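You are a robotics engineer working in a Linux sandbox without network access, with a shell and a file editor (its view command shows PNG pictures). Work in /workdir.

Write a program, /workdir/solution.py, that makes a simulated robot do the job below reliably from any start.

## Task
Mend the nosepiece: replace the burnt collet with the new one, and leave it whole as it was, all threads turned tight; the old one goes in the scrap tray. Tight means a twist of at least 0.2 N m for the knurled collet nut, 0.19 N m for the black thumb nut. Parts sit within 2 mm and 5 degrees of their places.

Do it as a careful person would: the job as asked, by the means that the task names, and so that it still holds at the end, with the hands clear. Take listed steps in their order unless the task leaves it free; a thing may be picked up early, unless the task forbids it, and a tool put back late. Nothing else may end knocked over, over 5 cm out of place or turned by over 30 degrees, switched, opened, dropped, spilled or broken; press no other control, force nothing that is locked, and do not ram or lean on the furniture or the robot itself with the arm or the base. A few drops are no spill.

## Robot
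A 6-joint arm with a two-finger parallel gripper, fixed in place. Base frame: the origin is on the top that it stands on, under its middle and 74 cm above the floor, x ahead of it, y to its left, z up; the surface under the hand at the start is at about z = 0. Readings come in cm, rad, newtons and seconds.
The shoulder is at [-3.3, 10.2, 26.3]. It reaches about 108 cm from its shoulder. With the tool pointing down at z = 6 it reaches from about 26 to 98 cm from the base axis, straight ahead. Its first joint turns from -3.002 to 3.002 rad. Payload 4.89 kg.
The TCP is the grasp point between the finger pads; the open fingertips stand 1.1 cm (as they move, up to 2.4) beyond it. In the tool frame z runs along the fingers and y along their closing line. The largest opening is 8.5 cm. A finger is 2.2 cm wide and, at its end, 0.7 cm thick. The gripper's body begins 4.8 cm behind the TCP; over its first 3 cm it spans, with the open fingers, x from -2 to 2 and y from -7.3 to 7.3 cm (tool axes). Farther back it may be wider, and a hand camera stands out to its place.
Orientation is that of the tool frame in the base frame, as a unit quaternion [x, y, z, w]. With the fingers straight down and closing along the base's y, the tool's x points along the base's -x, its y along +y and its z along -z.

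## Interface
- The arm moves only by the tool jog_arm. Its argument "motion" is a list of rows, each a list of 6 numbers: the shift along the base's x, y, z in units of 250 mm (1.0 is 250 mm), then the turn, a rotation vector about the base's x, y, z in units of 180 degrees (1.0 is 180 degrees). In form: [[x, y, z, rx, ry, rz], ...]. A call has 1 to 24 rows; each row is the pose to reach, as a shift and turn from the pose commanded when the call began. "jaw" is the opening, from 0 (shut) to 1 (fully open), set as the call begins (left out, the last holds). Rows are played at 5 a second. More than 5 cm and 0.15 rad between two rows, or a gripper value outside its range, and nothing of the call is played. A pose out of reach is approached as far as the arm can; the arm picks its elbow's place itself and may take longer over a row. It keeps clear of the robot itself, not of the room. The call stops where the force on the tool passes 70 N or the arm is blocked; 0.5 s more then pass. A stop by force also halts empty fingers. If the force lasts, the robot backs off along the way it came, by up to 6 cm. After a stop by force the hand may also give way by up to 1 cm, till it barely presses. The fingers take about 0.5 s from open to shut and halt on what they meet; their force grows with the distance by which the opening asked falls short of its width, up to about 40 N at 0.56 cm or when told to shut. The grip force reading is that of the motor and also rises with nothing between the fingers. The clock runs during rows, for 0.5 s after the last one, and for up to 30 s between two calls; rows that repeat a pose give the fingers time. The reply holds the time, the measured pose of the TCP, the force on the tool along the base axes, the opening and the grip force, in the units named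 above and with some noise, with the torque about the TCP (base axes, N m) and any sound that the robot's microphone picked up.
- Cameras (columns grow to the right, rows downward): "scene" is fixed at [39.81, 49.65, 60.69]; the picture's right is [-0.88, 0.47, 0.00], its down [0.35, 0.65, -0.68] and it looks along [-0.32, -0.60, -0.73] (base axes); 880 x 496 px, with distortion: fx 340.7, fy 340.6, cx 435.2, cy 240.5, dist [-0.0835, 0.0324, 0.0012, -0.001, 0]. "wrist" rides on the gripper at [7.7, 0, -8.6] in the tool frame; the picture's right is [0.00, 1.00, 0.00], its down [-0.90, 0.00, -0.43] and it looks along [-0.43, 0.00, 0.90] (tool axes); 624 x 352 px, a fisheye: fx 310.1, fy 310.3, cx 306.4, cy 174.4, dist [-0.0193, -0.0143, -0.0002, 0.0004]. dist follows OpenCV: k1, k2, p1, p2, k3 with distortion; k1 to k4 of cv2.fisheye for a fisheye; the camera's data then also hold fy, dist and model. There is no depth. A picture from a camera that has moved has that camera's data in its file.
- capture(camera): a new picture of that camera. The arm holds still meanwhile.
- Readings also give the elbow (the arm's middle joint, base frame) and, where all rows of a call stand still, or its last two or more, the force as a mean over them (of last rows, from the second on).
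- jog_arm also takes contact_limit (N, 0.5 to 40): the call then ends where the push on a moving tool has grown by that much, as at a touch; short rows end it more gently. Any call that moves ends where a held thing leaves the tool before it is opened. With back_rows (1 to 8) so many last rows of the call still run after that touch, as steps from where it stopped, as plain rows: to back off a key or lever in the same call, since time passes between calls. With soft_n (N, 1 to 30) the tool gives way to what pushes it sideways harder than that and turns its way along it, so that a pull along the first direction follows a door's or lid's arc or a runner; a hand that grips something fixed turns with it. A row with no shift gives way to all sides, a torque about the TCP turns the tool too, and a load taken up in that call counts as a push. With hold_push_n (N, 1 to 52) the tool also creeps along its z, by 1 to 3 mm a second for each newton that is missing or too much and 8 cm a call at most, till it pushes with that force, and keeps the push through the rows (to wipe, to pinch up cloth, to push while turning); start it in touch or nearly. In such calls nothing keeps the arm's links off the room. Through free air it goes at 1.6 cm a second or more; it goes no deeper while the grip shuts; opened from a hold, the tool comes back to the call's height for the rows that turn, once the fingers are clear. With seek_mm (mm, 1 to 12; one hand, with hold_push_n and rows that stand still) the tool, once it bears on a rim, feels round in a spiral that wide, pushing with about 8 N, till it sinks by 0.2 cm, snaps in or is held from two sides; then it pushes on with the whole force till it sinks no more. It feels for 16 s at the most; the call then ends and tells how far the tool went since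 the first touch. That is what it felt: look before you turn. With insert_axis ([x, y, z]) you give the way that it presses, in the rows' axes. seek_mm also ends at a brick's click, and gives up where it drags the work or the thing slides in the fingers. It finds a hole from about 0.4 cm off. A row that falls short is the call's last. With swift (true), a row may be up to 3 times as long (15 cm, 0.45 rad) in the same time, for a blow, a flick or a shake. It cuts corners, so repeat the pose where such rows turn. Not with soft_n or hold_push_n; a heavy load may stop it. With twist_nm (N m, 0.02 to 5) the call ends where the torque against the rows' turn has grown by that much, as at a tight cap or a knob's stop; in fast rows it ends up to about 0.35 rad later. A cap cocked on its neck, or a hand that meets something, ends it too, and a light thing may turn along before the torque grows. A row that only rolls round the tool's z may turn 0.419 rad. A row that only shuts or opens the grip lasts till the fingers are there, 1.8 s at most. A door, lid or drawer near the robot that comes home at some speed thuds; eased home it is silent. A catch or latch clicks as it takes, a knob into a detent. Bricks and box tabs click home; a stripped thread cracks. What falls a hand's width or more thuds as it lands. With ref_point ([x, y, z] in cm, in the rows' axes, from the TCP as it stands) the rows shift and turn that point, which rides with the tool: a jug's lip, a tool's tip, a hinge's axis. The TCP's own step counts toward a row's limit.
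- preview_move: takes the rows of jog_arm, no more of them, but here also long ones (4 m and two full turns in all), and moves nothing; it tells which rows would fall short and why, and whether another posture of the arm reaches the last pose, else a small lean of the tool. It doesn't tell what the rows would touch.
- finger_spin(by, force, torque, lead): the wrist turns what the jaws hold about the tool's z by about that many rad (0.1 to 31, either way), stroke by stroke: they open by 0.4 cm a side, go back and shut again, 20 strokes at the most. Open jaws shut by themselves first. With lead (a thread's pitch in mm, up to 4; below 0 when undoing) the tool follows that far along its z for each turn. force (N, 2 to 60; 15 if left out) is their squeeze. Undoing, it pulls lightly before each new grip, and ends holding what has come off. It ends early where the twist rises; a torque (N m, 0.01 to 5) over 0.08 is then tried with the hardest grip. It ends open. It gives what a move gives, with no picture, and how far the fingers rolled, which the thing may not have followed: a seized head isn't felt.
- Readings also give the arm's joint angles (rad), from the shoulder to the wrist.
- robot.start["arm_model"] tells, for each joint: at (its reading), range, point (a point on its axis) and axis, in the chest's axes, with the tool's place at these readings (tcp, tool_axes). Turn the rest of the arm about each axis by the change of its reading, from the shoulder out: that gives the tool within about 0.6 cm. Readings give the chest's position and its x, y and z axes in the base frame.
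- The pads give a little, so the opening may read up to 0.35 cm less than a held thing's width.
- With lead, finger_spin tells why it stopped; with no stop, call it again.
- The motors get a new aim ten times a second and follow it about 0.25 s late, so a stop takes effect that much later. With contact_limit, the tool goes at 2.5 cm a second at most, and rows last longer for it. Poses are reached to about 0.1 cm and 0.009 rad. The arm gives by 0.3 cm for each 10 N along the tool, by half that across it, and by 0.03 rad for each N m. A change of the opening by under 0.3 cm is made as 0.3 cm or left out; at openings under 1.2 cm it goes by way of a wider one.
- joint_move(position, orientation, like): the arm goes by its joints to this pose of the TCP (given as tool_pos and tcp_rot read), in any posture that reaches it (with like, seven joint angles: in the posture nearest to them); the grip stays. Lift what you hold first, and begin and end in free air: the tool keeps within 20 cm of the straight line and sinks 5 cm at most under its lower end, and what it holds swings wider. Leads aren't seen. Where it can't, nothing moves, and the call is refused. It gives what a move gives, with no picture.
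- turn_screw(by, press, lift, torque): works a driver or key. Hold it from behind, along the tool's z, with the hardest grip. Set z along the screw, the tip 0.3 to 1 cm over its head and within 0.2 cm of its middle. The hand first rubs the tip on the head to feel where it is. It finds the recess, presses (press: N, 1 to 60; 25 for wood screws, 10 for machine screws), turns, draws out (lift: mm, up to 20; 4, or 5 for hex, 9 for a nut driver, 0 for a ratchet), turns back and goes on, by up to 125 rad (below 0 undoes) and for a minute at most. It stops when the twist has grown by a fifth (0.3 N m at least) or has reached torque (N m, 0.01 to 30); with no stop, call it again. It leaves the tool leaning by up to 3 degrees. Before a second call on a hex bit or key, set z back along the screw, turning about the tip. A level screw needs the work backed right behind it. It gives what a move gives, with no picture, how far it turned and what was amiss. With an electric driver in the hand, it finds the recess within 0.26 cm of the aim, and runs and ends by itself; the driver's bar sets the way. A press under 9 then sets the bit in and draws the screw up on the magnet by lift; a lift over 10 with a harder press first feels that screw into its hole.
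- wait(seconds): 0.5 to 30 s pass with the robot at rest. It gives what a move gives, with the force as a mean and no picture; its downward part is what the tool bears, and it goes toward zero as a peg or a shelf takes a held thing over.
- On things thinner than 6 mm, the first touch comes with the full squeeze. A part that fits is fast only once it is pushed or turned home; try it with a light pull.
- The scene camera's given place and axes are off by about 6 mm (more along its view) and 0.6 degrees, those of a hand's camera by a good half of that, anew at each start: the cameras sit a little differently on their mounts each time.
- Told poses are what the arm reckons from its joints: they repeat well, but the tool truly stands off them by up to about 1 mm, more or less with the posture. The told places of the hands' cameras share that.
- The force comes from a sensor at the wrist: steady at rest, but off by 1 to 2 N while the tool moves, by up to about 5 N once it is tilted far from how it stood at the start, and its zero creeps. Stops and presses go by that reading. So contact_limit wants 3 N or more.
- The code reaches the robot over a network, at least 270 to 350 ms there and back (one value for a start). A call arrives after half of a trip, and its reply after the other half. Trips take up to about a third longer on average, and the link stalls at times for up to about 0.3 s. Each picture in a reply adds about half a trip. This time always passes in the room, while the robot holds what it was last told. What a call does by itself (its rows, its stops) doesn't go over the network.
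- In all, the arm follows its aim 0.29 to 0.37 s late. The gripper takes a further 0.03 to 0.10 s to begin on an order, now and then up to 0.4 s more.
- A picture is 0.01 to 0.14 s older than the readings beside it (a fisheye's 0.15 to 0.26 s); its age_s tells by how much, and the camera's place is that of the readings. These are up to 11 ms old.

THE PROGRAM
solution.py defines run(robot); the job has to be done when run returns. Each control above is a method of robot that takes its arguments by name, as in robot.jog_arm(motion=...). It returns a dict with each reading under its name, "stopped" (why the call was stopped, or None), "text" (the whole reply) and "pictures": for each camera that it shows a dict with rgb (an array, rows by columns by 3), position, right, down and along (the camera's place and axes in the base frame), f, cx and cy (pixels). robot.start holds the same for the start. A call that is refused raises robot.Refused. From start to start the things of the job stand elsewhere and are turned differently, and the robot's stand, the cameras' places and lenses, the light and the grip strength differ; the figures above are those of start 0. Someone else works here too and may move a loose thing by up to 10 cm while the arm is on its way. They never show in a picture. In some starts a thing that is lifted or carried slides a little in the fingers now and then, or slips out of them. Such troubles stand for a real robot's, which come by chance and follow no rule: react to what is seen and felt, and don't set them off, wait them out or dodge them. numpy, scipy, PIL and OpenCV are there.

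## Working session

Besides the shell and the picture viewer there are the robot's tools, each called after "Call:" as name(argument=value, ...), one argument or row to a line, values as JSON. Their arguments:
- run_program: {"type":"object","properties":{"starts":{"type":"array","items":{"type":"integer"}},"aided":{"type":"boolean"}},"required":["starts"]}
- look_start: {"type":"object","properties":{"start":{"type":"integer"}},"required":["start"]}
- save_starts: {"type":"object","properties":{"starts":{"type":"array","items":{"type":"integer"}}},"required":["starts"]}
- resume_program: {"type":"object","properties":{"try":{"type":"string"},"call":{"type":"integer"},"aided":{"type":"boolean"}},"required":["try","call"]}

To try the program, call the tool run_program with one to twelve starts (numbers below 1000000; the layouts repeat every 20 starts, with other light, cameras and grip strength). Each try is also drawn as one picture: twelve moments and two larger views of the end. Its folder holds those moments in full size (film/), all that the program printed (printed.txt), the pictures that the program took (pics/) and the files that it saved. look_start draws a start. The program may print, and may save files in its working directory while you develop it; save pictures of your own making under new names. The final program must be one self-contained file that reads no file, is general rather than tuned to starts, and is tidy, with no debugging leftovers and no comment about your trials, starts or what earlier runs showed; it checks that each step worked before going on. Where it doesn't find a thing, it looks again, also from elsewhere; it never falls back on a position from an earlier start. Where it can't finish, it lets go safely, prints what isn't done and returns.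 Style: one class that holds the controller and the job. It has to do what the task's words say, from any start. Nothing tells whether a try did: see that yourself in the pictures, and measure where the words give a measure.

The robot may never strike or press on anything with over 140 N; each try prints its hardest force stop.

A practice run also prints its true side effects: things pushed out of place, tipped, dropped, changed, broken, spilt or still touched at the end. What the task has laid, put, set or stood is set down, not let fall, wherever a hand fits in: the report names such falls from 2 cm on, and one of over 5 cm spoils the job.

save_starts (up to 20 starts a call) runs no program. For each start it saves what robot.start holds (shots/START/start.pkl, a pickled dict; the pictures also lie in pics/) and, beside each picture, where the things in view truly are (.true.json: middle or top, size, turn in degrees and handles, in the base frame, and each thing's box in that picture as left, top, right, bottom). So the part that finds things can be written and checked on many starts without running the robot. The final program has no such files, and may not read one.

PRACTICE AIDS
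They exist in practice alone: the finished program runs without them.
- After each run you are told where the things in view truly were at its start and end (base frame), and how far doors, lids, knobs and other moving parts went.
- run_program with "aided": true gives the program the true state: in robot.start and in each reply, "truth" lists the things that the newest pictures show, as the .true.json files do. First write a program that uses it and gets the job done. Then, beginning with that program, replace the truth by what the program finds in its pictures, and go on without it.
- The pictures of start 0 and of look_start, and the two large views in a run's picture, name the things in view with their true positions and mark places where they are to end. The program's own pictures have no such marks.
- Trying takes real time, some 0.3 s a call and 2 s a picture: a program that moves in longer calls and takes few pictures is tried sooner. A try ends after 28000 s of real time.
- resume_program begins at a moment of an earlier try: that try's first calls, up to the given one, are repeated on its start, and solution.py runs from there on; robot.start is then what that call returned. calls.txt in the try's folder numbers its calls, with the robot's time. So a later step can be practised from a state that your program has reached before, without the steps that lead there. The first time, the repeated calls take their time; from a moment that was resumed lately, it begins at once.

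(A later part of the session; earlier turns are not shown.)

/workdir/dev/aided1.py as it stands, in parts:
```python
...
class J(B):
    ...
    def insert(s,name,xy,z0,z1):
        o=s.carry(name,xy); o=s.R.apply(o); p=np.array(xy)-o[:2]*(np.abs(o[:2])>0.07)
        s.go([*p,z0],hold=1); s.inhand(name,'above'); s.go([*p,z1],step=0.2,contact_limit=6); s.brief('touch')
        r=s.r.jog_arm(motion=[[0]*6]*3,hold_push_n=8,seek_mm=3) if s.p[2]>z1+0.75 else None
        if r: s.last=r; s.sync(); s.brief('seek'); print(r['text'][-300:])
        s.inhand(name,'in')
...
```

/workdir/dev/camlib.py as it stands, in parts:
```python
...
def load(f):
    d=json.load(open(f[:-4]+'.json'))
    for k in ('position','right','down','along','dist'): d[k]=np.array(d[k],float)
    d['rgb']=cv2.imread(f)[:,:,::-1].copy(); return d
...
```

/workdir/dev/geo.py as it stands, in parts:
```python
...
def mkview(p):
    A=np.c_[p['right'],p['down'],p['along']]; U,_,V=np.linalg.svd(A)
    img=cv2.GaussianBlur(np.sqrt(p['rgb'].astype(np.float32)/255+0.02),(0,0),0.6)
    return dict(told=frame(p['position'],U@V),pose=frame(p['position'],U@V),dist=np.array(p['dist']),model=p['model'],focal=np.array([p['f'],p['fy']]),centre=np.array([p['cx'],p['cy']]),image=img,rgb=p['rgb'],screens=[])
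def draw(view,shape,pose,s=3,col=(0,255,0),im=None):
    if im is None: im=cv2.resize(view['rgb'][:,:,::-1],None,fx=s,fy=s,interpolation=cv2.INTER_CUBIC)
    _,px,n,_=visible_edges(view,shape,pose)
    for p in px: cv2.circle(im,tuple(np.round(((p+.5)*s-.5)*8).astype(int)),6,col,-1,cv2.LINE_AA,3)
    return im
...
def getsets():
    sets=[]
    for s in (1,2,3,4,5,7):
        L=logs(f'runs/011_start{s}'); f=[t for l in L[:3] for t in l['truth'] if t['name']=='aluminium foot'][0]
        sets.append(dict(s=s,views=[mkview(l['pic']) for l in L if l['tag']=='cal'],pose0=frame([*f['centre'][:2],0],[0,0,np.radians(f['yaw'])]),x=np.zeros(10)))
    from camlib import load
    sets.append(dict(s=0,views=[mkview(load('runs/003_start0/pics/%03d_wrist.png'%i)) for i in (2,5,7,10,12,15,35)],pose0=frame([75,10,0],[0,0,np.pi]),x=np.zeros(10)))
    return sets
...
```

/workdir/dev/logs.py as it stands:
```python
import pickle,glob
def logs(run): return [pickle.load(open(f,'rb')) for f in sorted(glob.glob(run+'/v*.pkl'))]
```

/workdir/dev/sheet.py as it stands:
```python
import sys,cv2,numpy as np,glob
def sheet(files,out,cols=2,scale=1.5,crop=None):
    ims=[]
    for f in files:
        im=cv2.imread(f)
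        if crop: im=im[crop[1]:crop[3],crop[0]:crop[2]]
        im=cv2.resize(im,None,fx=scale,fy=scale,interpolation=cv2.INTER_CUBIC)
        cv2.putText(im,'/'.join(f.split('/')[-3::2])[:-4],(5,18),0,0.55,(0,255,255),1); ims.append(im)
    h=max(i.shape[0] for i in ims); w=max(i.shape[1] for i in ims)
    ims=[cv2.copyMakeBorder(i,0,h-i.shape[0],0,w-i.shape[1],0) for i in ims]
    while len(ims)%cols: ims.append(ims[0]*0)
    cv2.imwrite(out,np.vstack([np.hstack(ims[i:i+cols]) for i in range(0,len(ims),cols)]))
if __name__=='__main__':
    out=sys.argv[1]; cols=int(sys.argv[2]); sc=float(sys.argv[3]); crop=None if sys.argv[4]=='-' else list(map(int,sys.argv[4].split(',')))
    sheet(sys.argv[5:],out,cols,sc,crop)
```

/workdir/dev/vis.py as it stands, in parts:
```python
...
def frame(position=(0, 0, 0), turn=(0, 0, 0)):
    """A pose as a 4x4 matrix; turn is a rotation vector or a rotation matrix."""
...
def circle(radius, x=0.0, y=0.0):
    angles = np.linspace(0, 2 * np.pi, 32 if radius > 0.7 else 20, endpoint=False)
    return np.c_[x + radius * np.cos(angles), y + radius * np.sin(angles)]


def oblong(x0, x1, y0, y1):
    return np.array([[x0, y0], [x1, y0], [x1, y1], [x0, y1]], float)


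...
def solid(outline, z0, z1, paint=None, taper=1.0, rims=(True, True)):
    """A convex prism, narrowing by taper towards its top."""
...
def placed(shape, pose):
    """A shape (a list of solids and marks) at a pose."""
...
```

```bash
cd /workdir; ls shots/0 shots/0/pics; cat shots/0/pics/000_scene.true.json | head -c 5000; echo; cat shots/0/pics/000_wrist.json; python3 - <<'E'
import pickle
s=pickle.load(open('shots/0/start.pkl','rb'))
for k,v in s.items():
    if k not in('pictures',): print(k,':',str(v)[:1800])
print({k:(v if k!='rgb' else v.shape) for k,v in s['pictures']['wrist'].items()})
E
```

```text
shots/0:
pics
start.pkl

shots/0/pics:
000_scene.json
000_scene.png
000_scene.true.json
000_wrist.json
000_wrist.png
000_wrist.true.json
{"time_s": 0.0, "things": [{"name": "new collet", "centre": [73.3, 19.8, 2.0], "size": [1.7, 1.7, 4.0], "yaw": 127.0, "tilt": 0, "foot_top_z": [0.0, 4.0], "box": [135, 440, 159, 455]}, {"name": "aluminium foot", "centre": [75.0, 10.0, 7.6], "size": [12.0, 3.4, 1.9], "yaw": -180.0, "tilt": 0, "foot_top_z": [6.6, 8.5], "box": [65, 356, 162, 414]}, {"name": "knurled collet nut", "centre": [75.0, 10.0, 5.1], "size": [3.0, 3.0, 1.8], "yaw": -180.0, "tilt": 0, "foot_top_z": [4.2, 6.0], "box": [116, 385, 140, 399]}, {"name": "black thumb nut", "centre": [79.8, 10.0, 8.6], "size": [2.6, 2.6, 2.2], "yaw": -180.0, "tilt": 0, "foot_top_z": [7.5, 9.7], "box": [53, 384, 84, 405]}, {"name": "black thumb nut", "centre": [70.2, 10.0, 8.6], "size": [2.6, 2.6, 2.2], "yaw": -180.0, "tilt": 0, "foot_top_z": [7.5, 9.7], "box": [132, 355, 156, 373]}, {"name": "gun scrap", "top": [51.2, -3.4, 0.4], "size": [12.4, 9.4], "yaw": -152.0}]}
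{"position": [25.96, 43.63, 45.27], "right": [-0.0003, 1.0, 0.0006], "down": [0.9013, -0.0, 0.4333], "along": [0.4333, 0.0007, -0.9013], "f": 310.1, "cx": 306.4, "cy": 174.4, "fy": 310.3, "dist": [-0.0193, -0.0143, -0.0002, 0.0004], "model": "fisheye", "age_s": 0.24}stopped : None
text : clock: 0.0
tool_pos: [33.65, 43.7, 36.61]
tcp_rot: [-0.001, 1.0, 0.001, 0.001]
contact_force: [0.0, 0.0, 0.0]
wrist_torque: [0.0, 0.0, 0.0]
gripper_width: 8.51
grip_force: 0.0
joint angles: [0.745, 0.035, 0.0, 1.74, 1.778, 1.571, 0.744]
elbow: [6.59, 1.5, 68.79]
chest position: [-0.01, -0.0, 26.3]
chest axes: [[1.0, 0.0, 0.0], [0.0, 1.0, 0.0], [0.0, 0.0, 1.0]]
clock : 0.0
tool_pos : [33.65, 43.7, 36.61]
tcp_rot : [-0.001, 1.0, 0.001, 0.001]
contact_force : [0.0, 0.0, 0.0]
wrist_torque : [0.0, 0.0, 0.0]
gripper_width : 8.51
grip_force : 0.0
joint angles : [0.745, 0.035, 0.0, 1.74, 1.778, 1.571, 0.744]
elbow : [6.59, 1.5, 68.79]
chest position : [-0.01, -0.0, 26.3]
chest axes : [[1.0, 0.0, 0.0], [0.0, 1.0, 0.0], [0.0, 0.0, 1.0]]
arm_model : {'at': [0.74438, 0.03508, 0.0, 1.74062, 1.77832, 1.57062, 0.74281], 'range': [[-2.96706, 2.96706], [-1.65806, 1.95477], [0.0, 0.0], [0.03491, 2.86234], [-1.15192, 4.76475], [-2.96706, 2.96706], [-3.05433, 3.05433]], 'point': [[6.0, 0.0, 0.0], [-3.35, 10.15, 0.0], [-3.35, 10.15, 0.0], [6.62, 1.53, 42.48], [34.85, 27.53, 34.5], [26.25, 36.87, 34.5], [33.62, 43.67, 24.52]], 'axis': [[0.0, 0.0, 1.0], [-0.6776, 0.7355, 0.0], [0.0, 0.0, 0.0], [-0.6776, 0.7355, 0.0], [0.6776, -0.7355, 0.0], [-0.7355, -0.6776, -0.0026], [0.0018, 0.0019, -1.0]], 'slides': [False, False, False, False, False, False, False], 'tcp': [33.64, 43.69, 10.32], 'tool_axes': [[-1.0, -0.0017, -0.0018], [-0.0017, 1.0, 0.0018], [0.0018, 0.0019, -1.0]]}
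{'position': array([25.96, 43.63, 45.27]), 'right': array([-3.e-04,  1.e+00,  6.e-04]), 'down': array([ 0.9013, -0.    ,  0.4333]), 'along': array([ 4.333e-01,  7.000e-04, -9.013e-01]), 'f': 310.1, 'cx': 306.4, 'cy': 174.4, 'fy': 310.3, 'dist': array([-0.0193, -0.0143, -0.0002,  0.0004]), 'model': 'fisheye', 'age_s': 0.24, 'rgb': (352, 624, 3)}
```

```bash
cd /workdir; python3 dev/sheet.py viz/a.png 4 0.55 - $(for i in $(seq 0 19); do echo shots/$i/pics/000_scene.png; done)
```

```text
(no output)
```

View /workdir/viz/a.png

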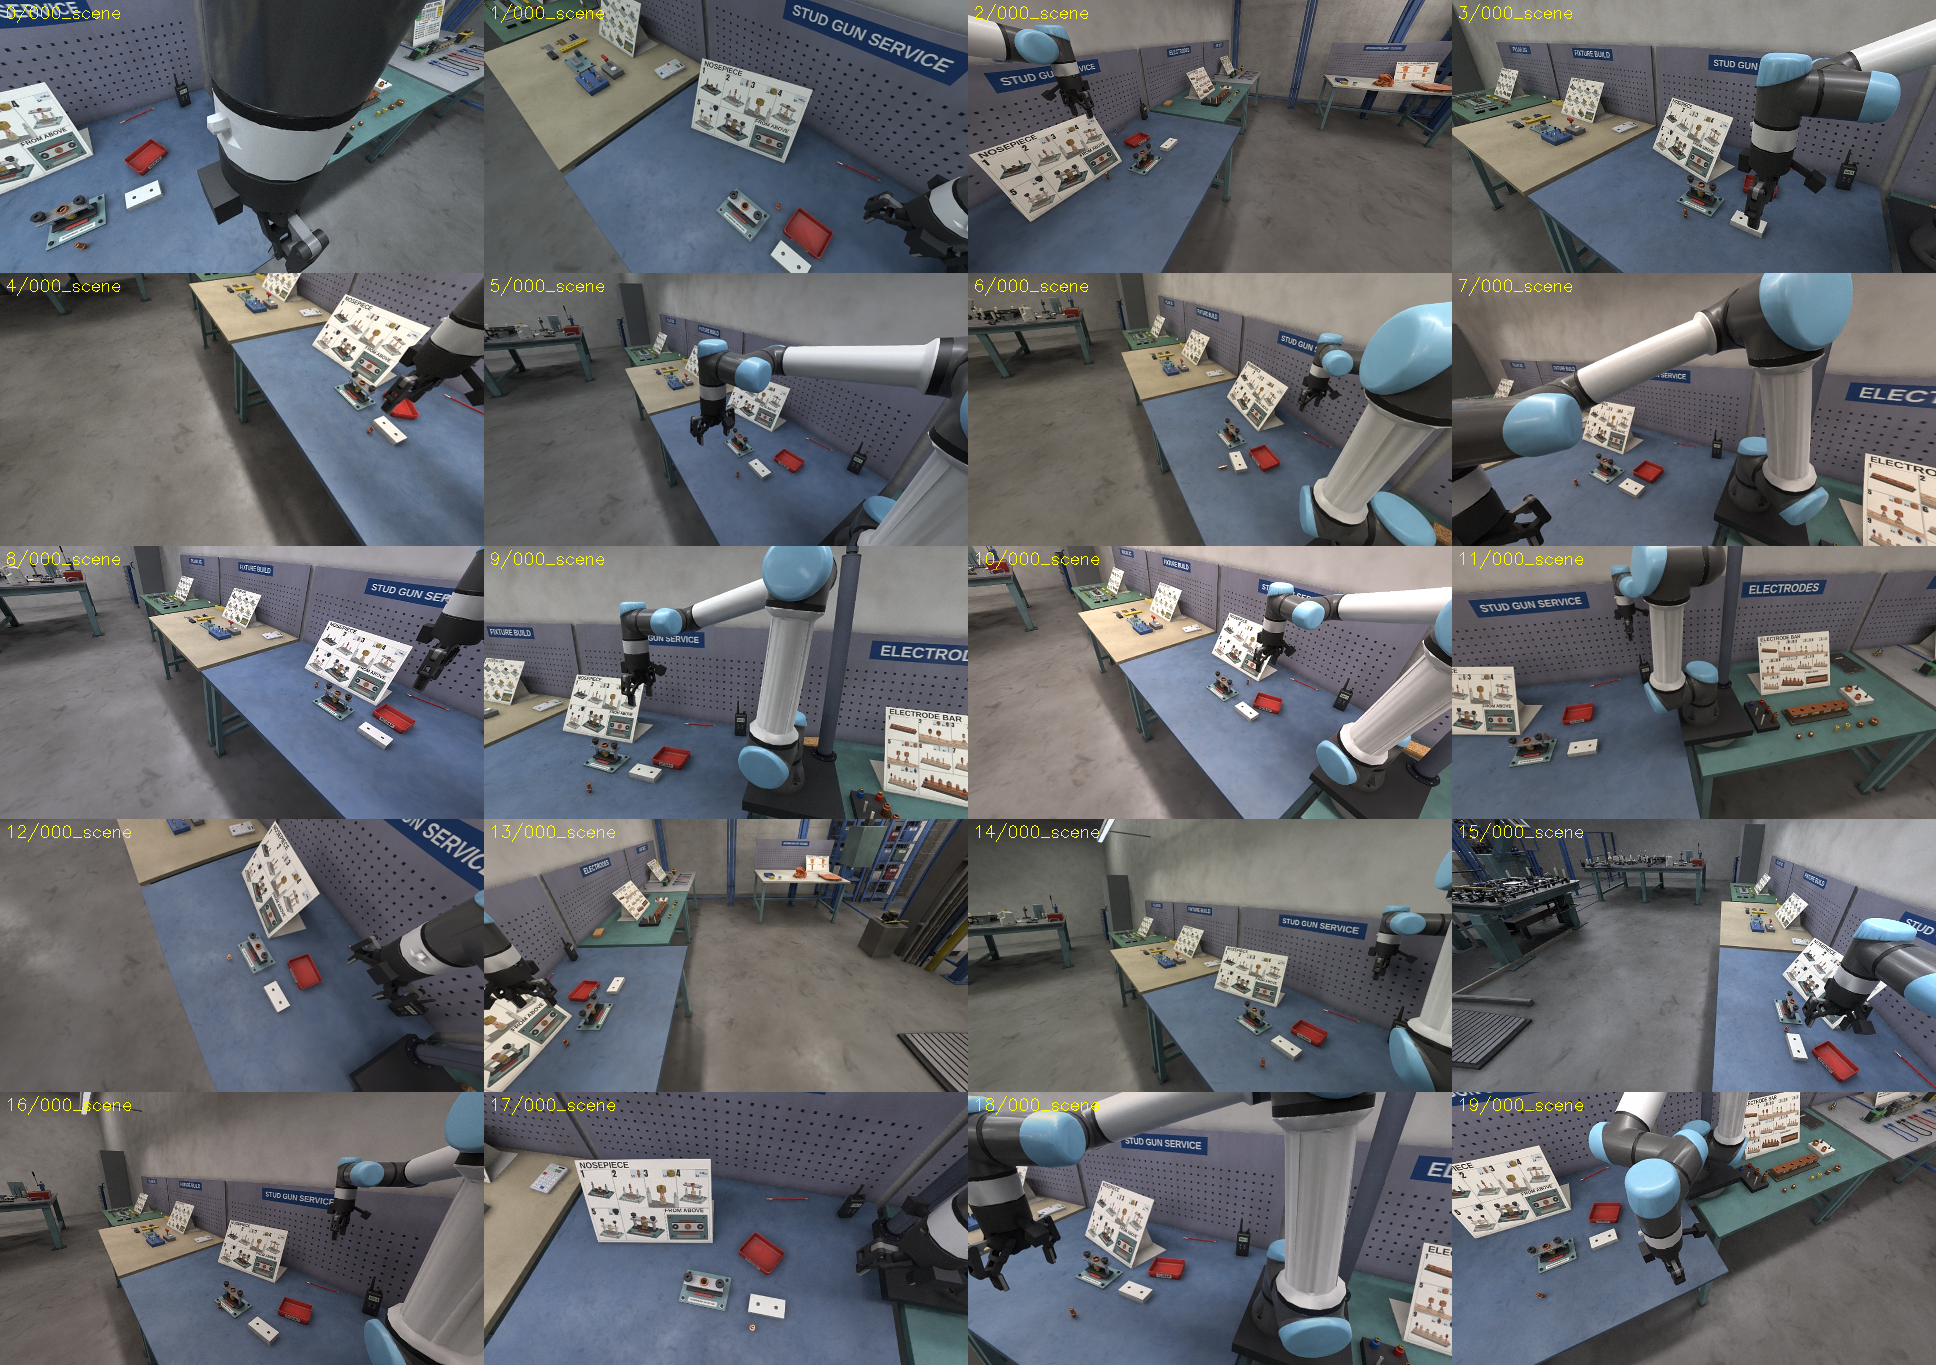

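```bash
cd /workdir; python3 - <<'E'
import sys; sys.path.insert(0,'dev')
from logs import *; import cv2, numpy as np
for s in (1,2,3,4,5,7):
    L=logs(f'runs/011_start{s}'); print(s,len(L),[l['tag'].replace('black ','').replace('knurled ','').replace('aluminium ','') for l in L][9:] if s in(1,) else L[-1]['tag'])
L=logs('runs/011_start1')
ims=[]
for i,l in enumerate(L):
    if l['pic']['rgb'].shape[1]==624:
        im=l['pic']['rgb'][:,:,::-1].copy(); cv2.putText(im,f"{i} {l['tag']}",(5,22),0,0.8,(0,255,255),2); ims.append(cv2.resize(im,None,fx=.5,fy=.5,interpolation=cv2.INTER_AREA))
ims=ims[:60]
while len(ims)%6: ims.append(ims[0]*0)
cv2.imwrite('viz/a.png',np.vstack([np.hstack(ims[i:i+6]) for i in range(0,len(ims),6)]))
E
python3 dev/sheet.py viz/b.png 4 0.75 - $(for i in $(seq 0 19); do echo shots/$i/pics/000_wrist.png; done)
```

```text
1 84 ['at:thumb nut', 'off:thumb nut', 'lifted:thumb nut', 'carried:thumb nut', 'down:thumb nut', 'parked:thumb nut', 'at:thumb nut', 'off:thumb nut', 'lifted:thumb nut', 'carried:thumb nut', 'down:thumb nut', 'parked:thumb nut', 'over:foot', 'gripped:foot', 'lifted:foot', 'carried:foot', 'down:foot', 'parked:foot', 'at:collet nut', 'off:collet nut', 'lifted:collet nut', 'carried:collet nut', 'down:collet nut', 'parked:collet nut', 'over:burnt', 'gripped:burnt collet', 'lifted:burnt collet', 'carried:burnt collet', 'tray', 'lifted:burnt collet', 'carried:burnt collet', 'down:burnt collet', 'parked:burnt collet', 'over:new collet', 'at:new collet', 'gripped:new collet', 'lifted:new collet', 'carried:new collet', 'above:new collet', 'in:new collet', 'collet in', 'over:collet nut', 'at:collet nut', 'gripped:collet nut', 'lifted:collet nut', 'carried:collet nut', 'above:collet nut', 'in:collet nut', 'tight', 'over:foot', 'at:foot', 'gripped:foot',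 'lifted:foot', 'carried:foot', 'above:foot', 'in:foot', 'foot on', 'over:thumb nut', 'at:thumb nut', 'gripped:thumb nut', 'lifted:thumb nut', 'carried:thumb nut', 'above:thumb nut', 'in:thumb nut', 'tight', 'over:thumb nut', 'at:thumb nut', 'over:thumb nut', 'over:thumb nut', 'at:thumb nut', 'gripped:thumb nut', 'lifted:thumb nut', 'carried:thumb nut', 'lost', 'lost']
2 83 end
3 73 lost
4 57 lost
5 49 lost
7 83 end
```

View /workdir/viz/a.png

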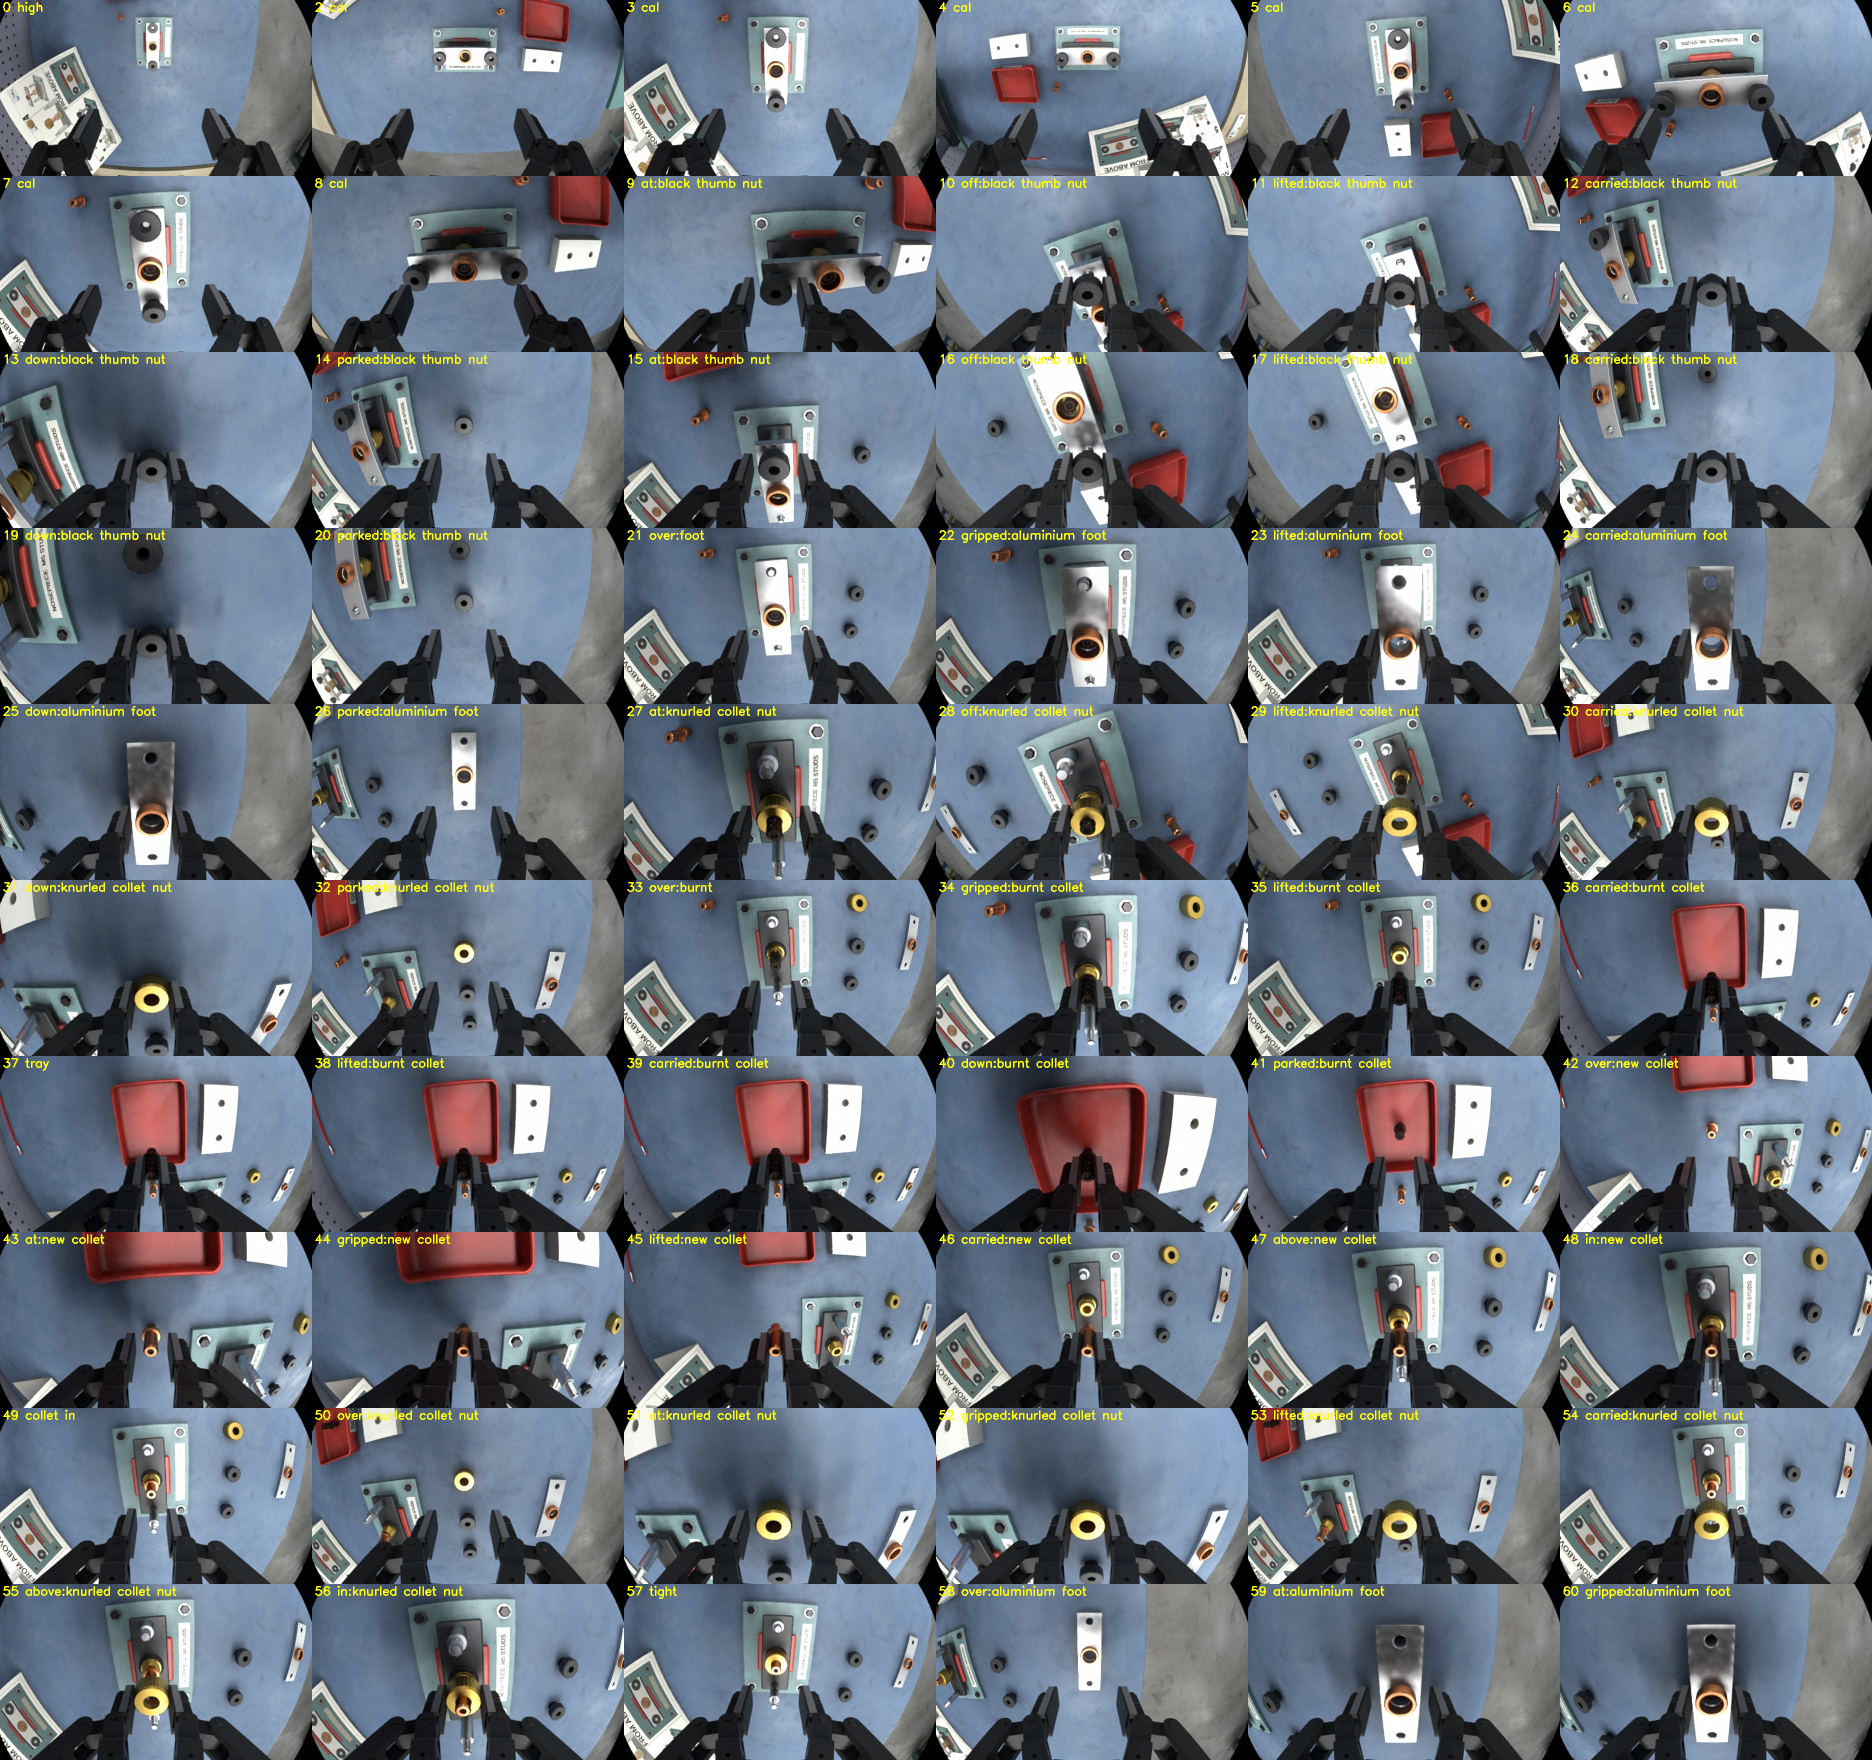

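View /workdir/viz/b.png

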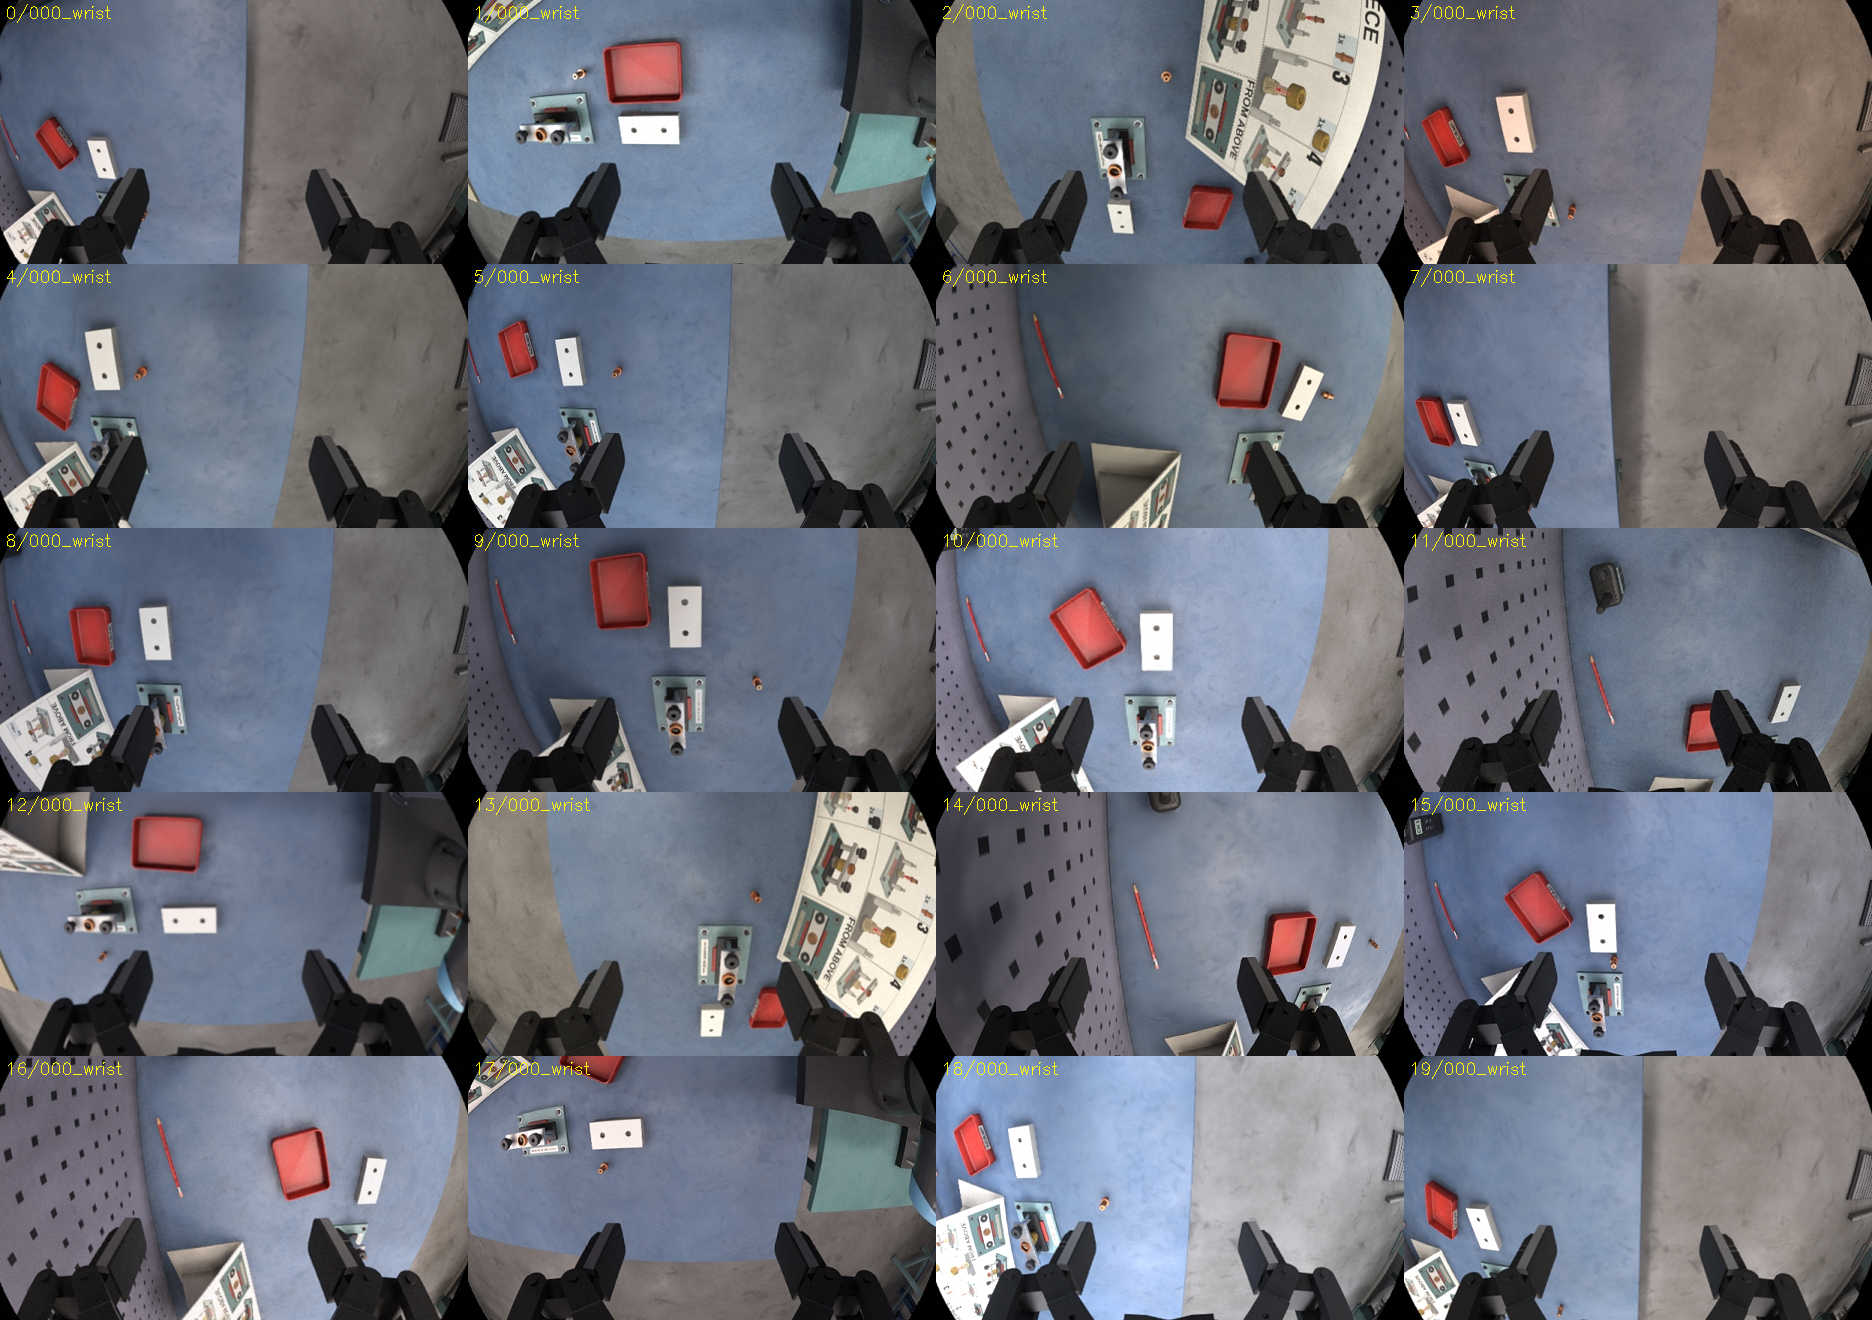

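```bash
cd /workdir; ls runs/007_start0/pics | grep wrist.png | tr '\n' ' '; echo; ls runs/003_start0/pics | grep png | tr '\n' ' '; python3 dev/sheet.py viz/a.png 3 1.6 130,0,500,300 $(for i in 177 179 181 232 235 237 259 262 265; do ls runs/007_start0/pics/${i}_wrist.png 2>/dev/null; done); python3 - <<'E'
import cv2,numpy as np
a=cv2.imread('/workdir/shots/3/pics/000_scene.png')[180:440,470:720]; b=cv2.imread('/workdir/shots/12/pics/000_scene.png')[170:430,630:880]; c=cv2.imread('/workdir/shots/2/pics/000_scene.png')[0:260,50:300]; d=cv2.imread('/workdir/shots/19/pics/000_scene.png')[236:496,260:510]
cv2.imwrite('/workdir/viz/b.png',cv2.resize((np.hstack([a,b,c,d])/255.)**0.6*255,None,fx=2,fy=2,interpolation=cv2.INTER_CUBIC))
E
```

```text
156_wrist.png 161_wrist.png 163_wrist.png 167_wrist.png 173_wrist.png 177_wrist.png 179_wrist.png 181_wrist.png 184_wrist.png 196_wrist.png 204_wrist.png 211_wrist.png 219_wrist.png 221_wrist.png 229_wrist.png 232_wrist.png 234_wrist.png 237_wrist.png 240_wrist.png 249_wrist.png 255_wrist.png 259_wrist.png 261_wrist.png 263_wrist.png 265_wrist.png 
000_scene.png 000_wrist.png 002_wrist.png 005_wrist.png 007_wrist.png 010_wrist.png 012_wrist.png 015_wrist.png 017_wrist.png 020_wrist.png 024_wrist.png 026_wrist.png 029_wrist.png 031_wrist.png 035_wrist.png 037_wrist.png [ WARN:0@0.112] global loadsave.cpp:1063 imwrite_ Unsupported depth image for selected encoder is fallbacked to CV_8U.
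```

View /workdir/viz/a.png

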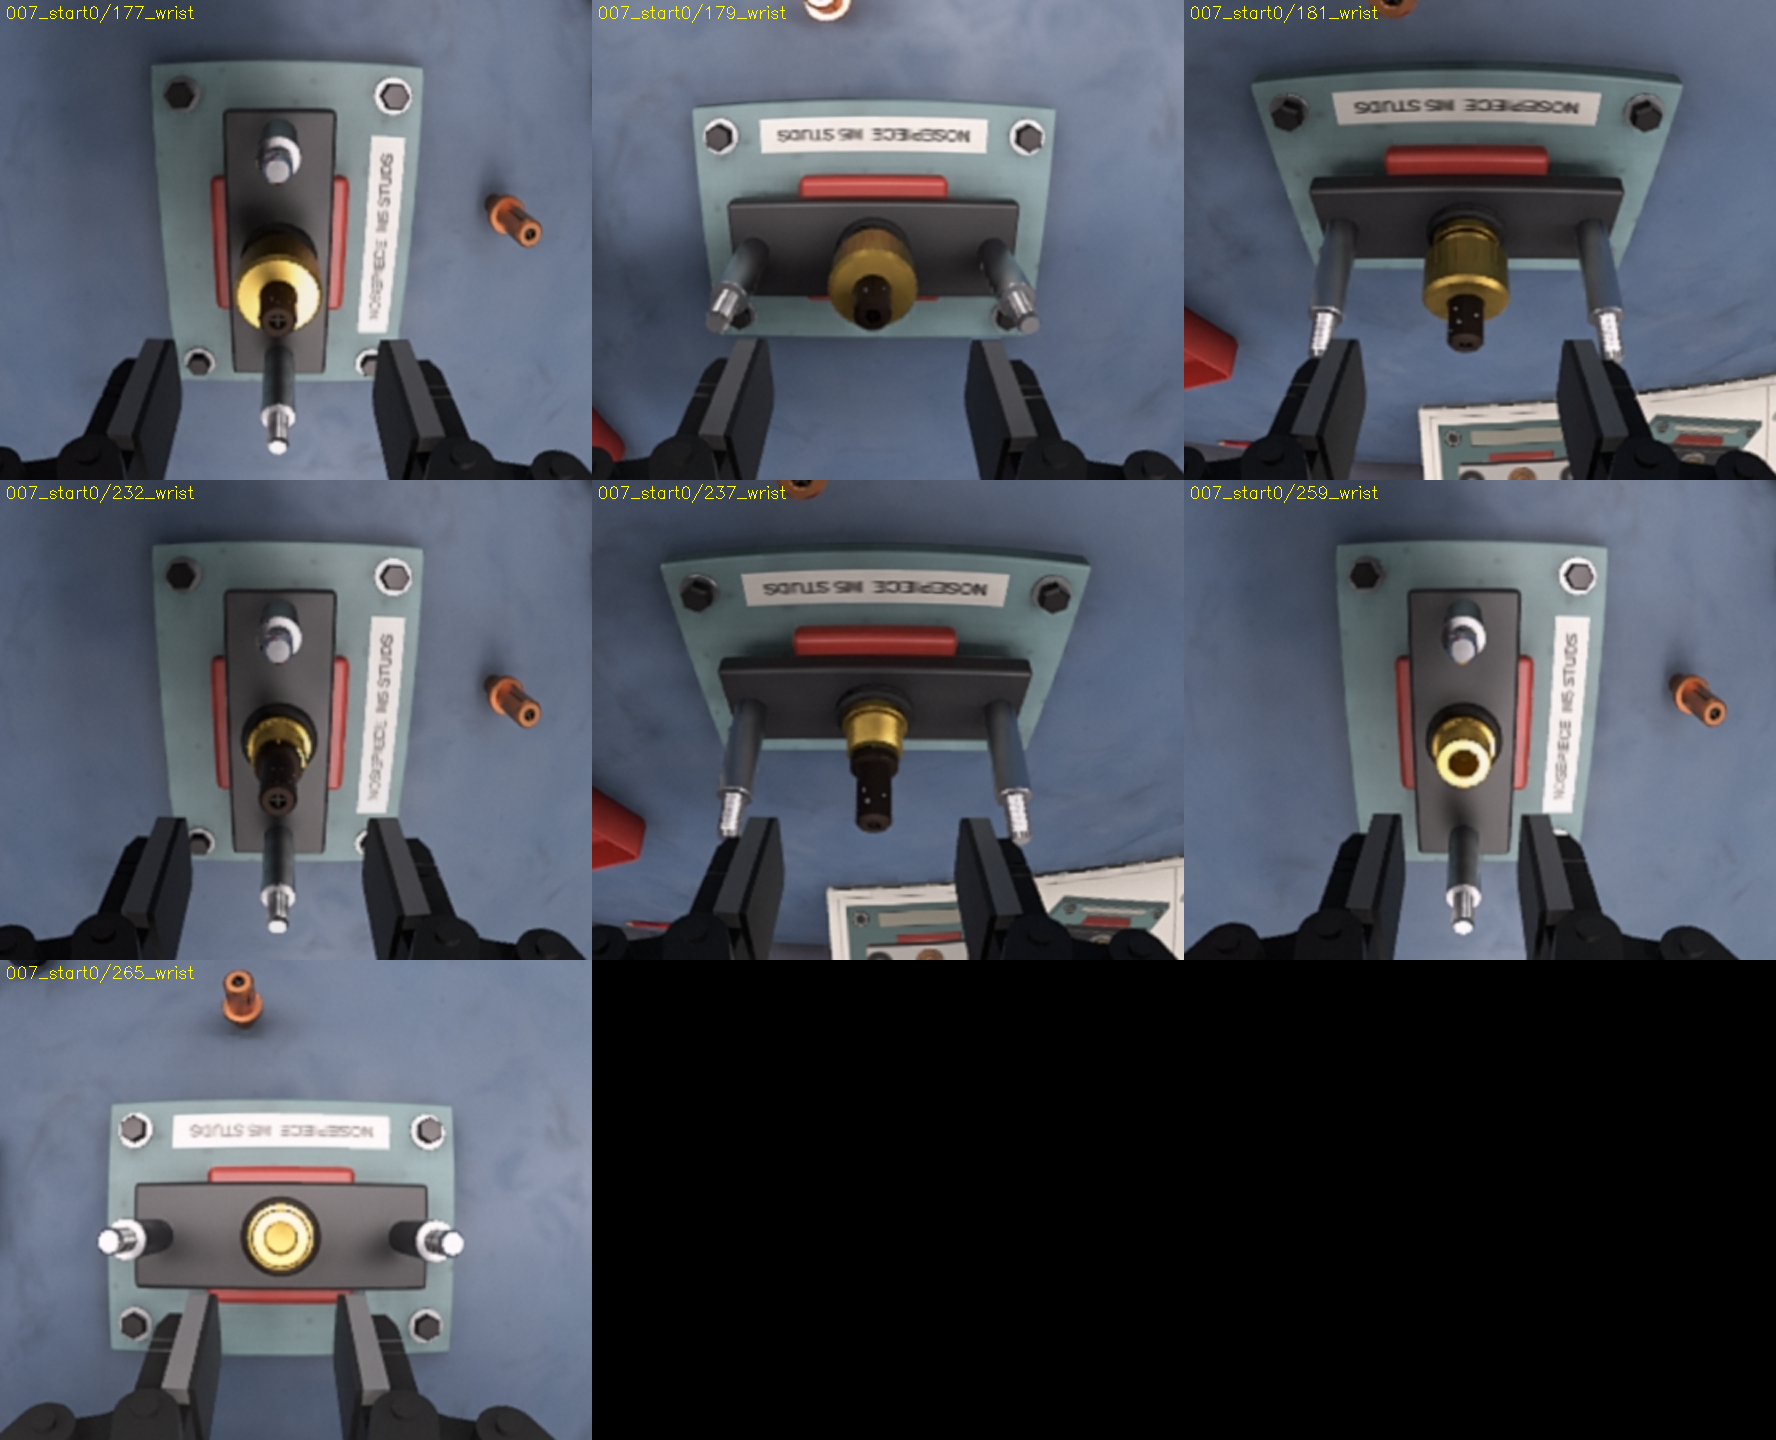

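View /workdir/viz/b.png

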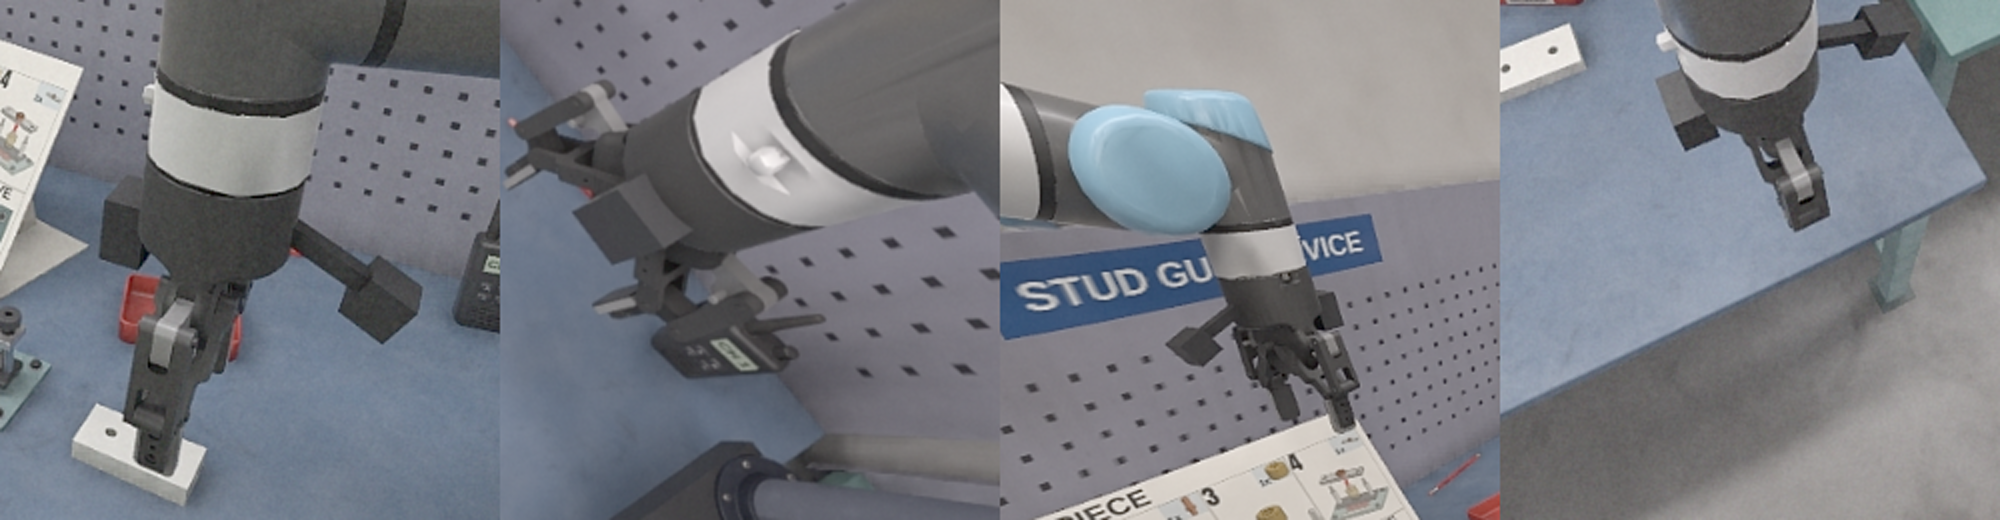

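```bash
cd /workdir; cat > dev/handviz.py <<'E'
import sys,pickle; sys.path.insert(0,'dev')
from geo import *
ims=[]
for s,(x0,y0) in ((3,(470,180)),(12,(630,170)),(2,(50,0)),(19,(260,236)),(0,(330,236)),(17,(630,200)),(1,(630,236)),(18,(0,170))):
    st=pickle.load(open(f'shots/{s}/start.pkl','rb')); v=mkview(st['pictures']['scene'])
    T=frame(st['tool_pos'],Rotation.from_quat(st['tcp_rot']).as_matrix())
    v['rgb']=((v['rgb']/255.)**.6*255).astype(np.uint8)
    S=[solid(circle(3.9),-14,-6.3),solid(oblong(-6.2,-3.6,-2.1,2.1),-12,-7.8),solid(circle(4.6),-19,-14)]
    S+=placed([solid(oblong(-1.3,1.3,-1.3,1.3),-2.6,0)],frame([7.7,0,-8.6],[0,-0.448,0]))
    im=draw(v,S,T,s=2); ims.append(im[2*y0:2*y0+520,2*x0:2*x0+500])
cv2.imwrite('viz/b.png',np.vstack([np.hstack(ims[:4]),np.hstack(ims[4:])]))
E
python3 dev/handviz.py
```

```text
(no output)
```

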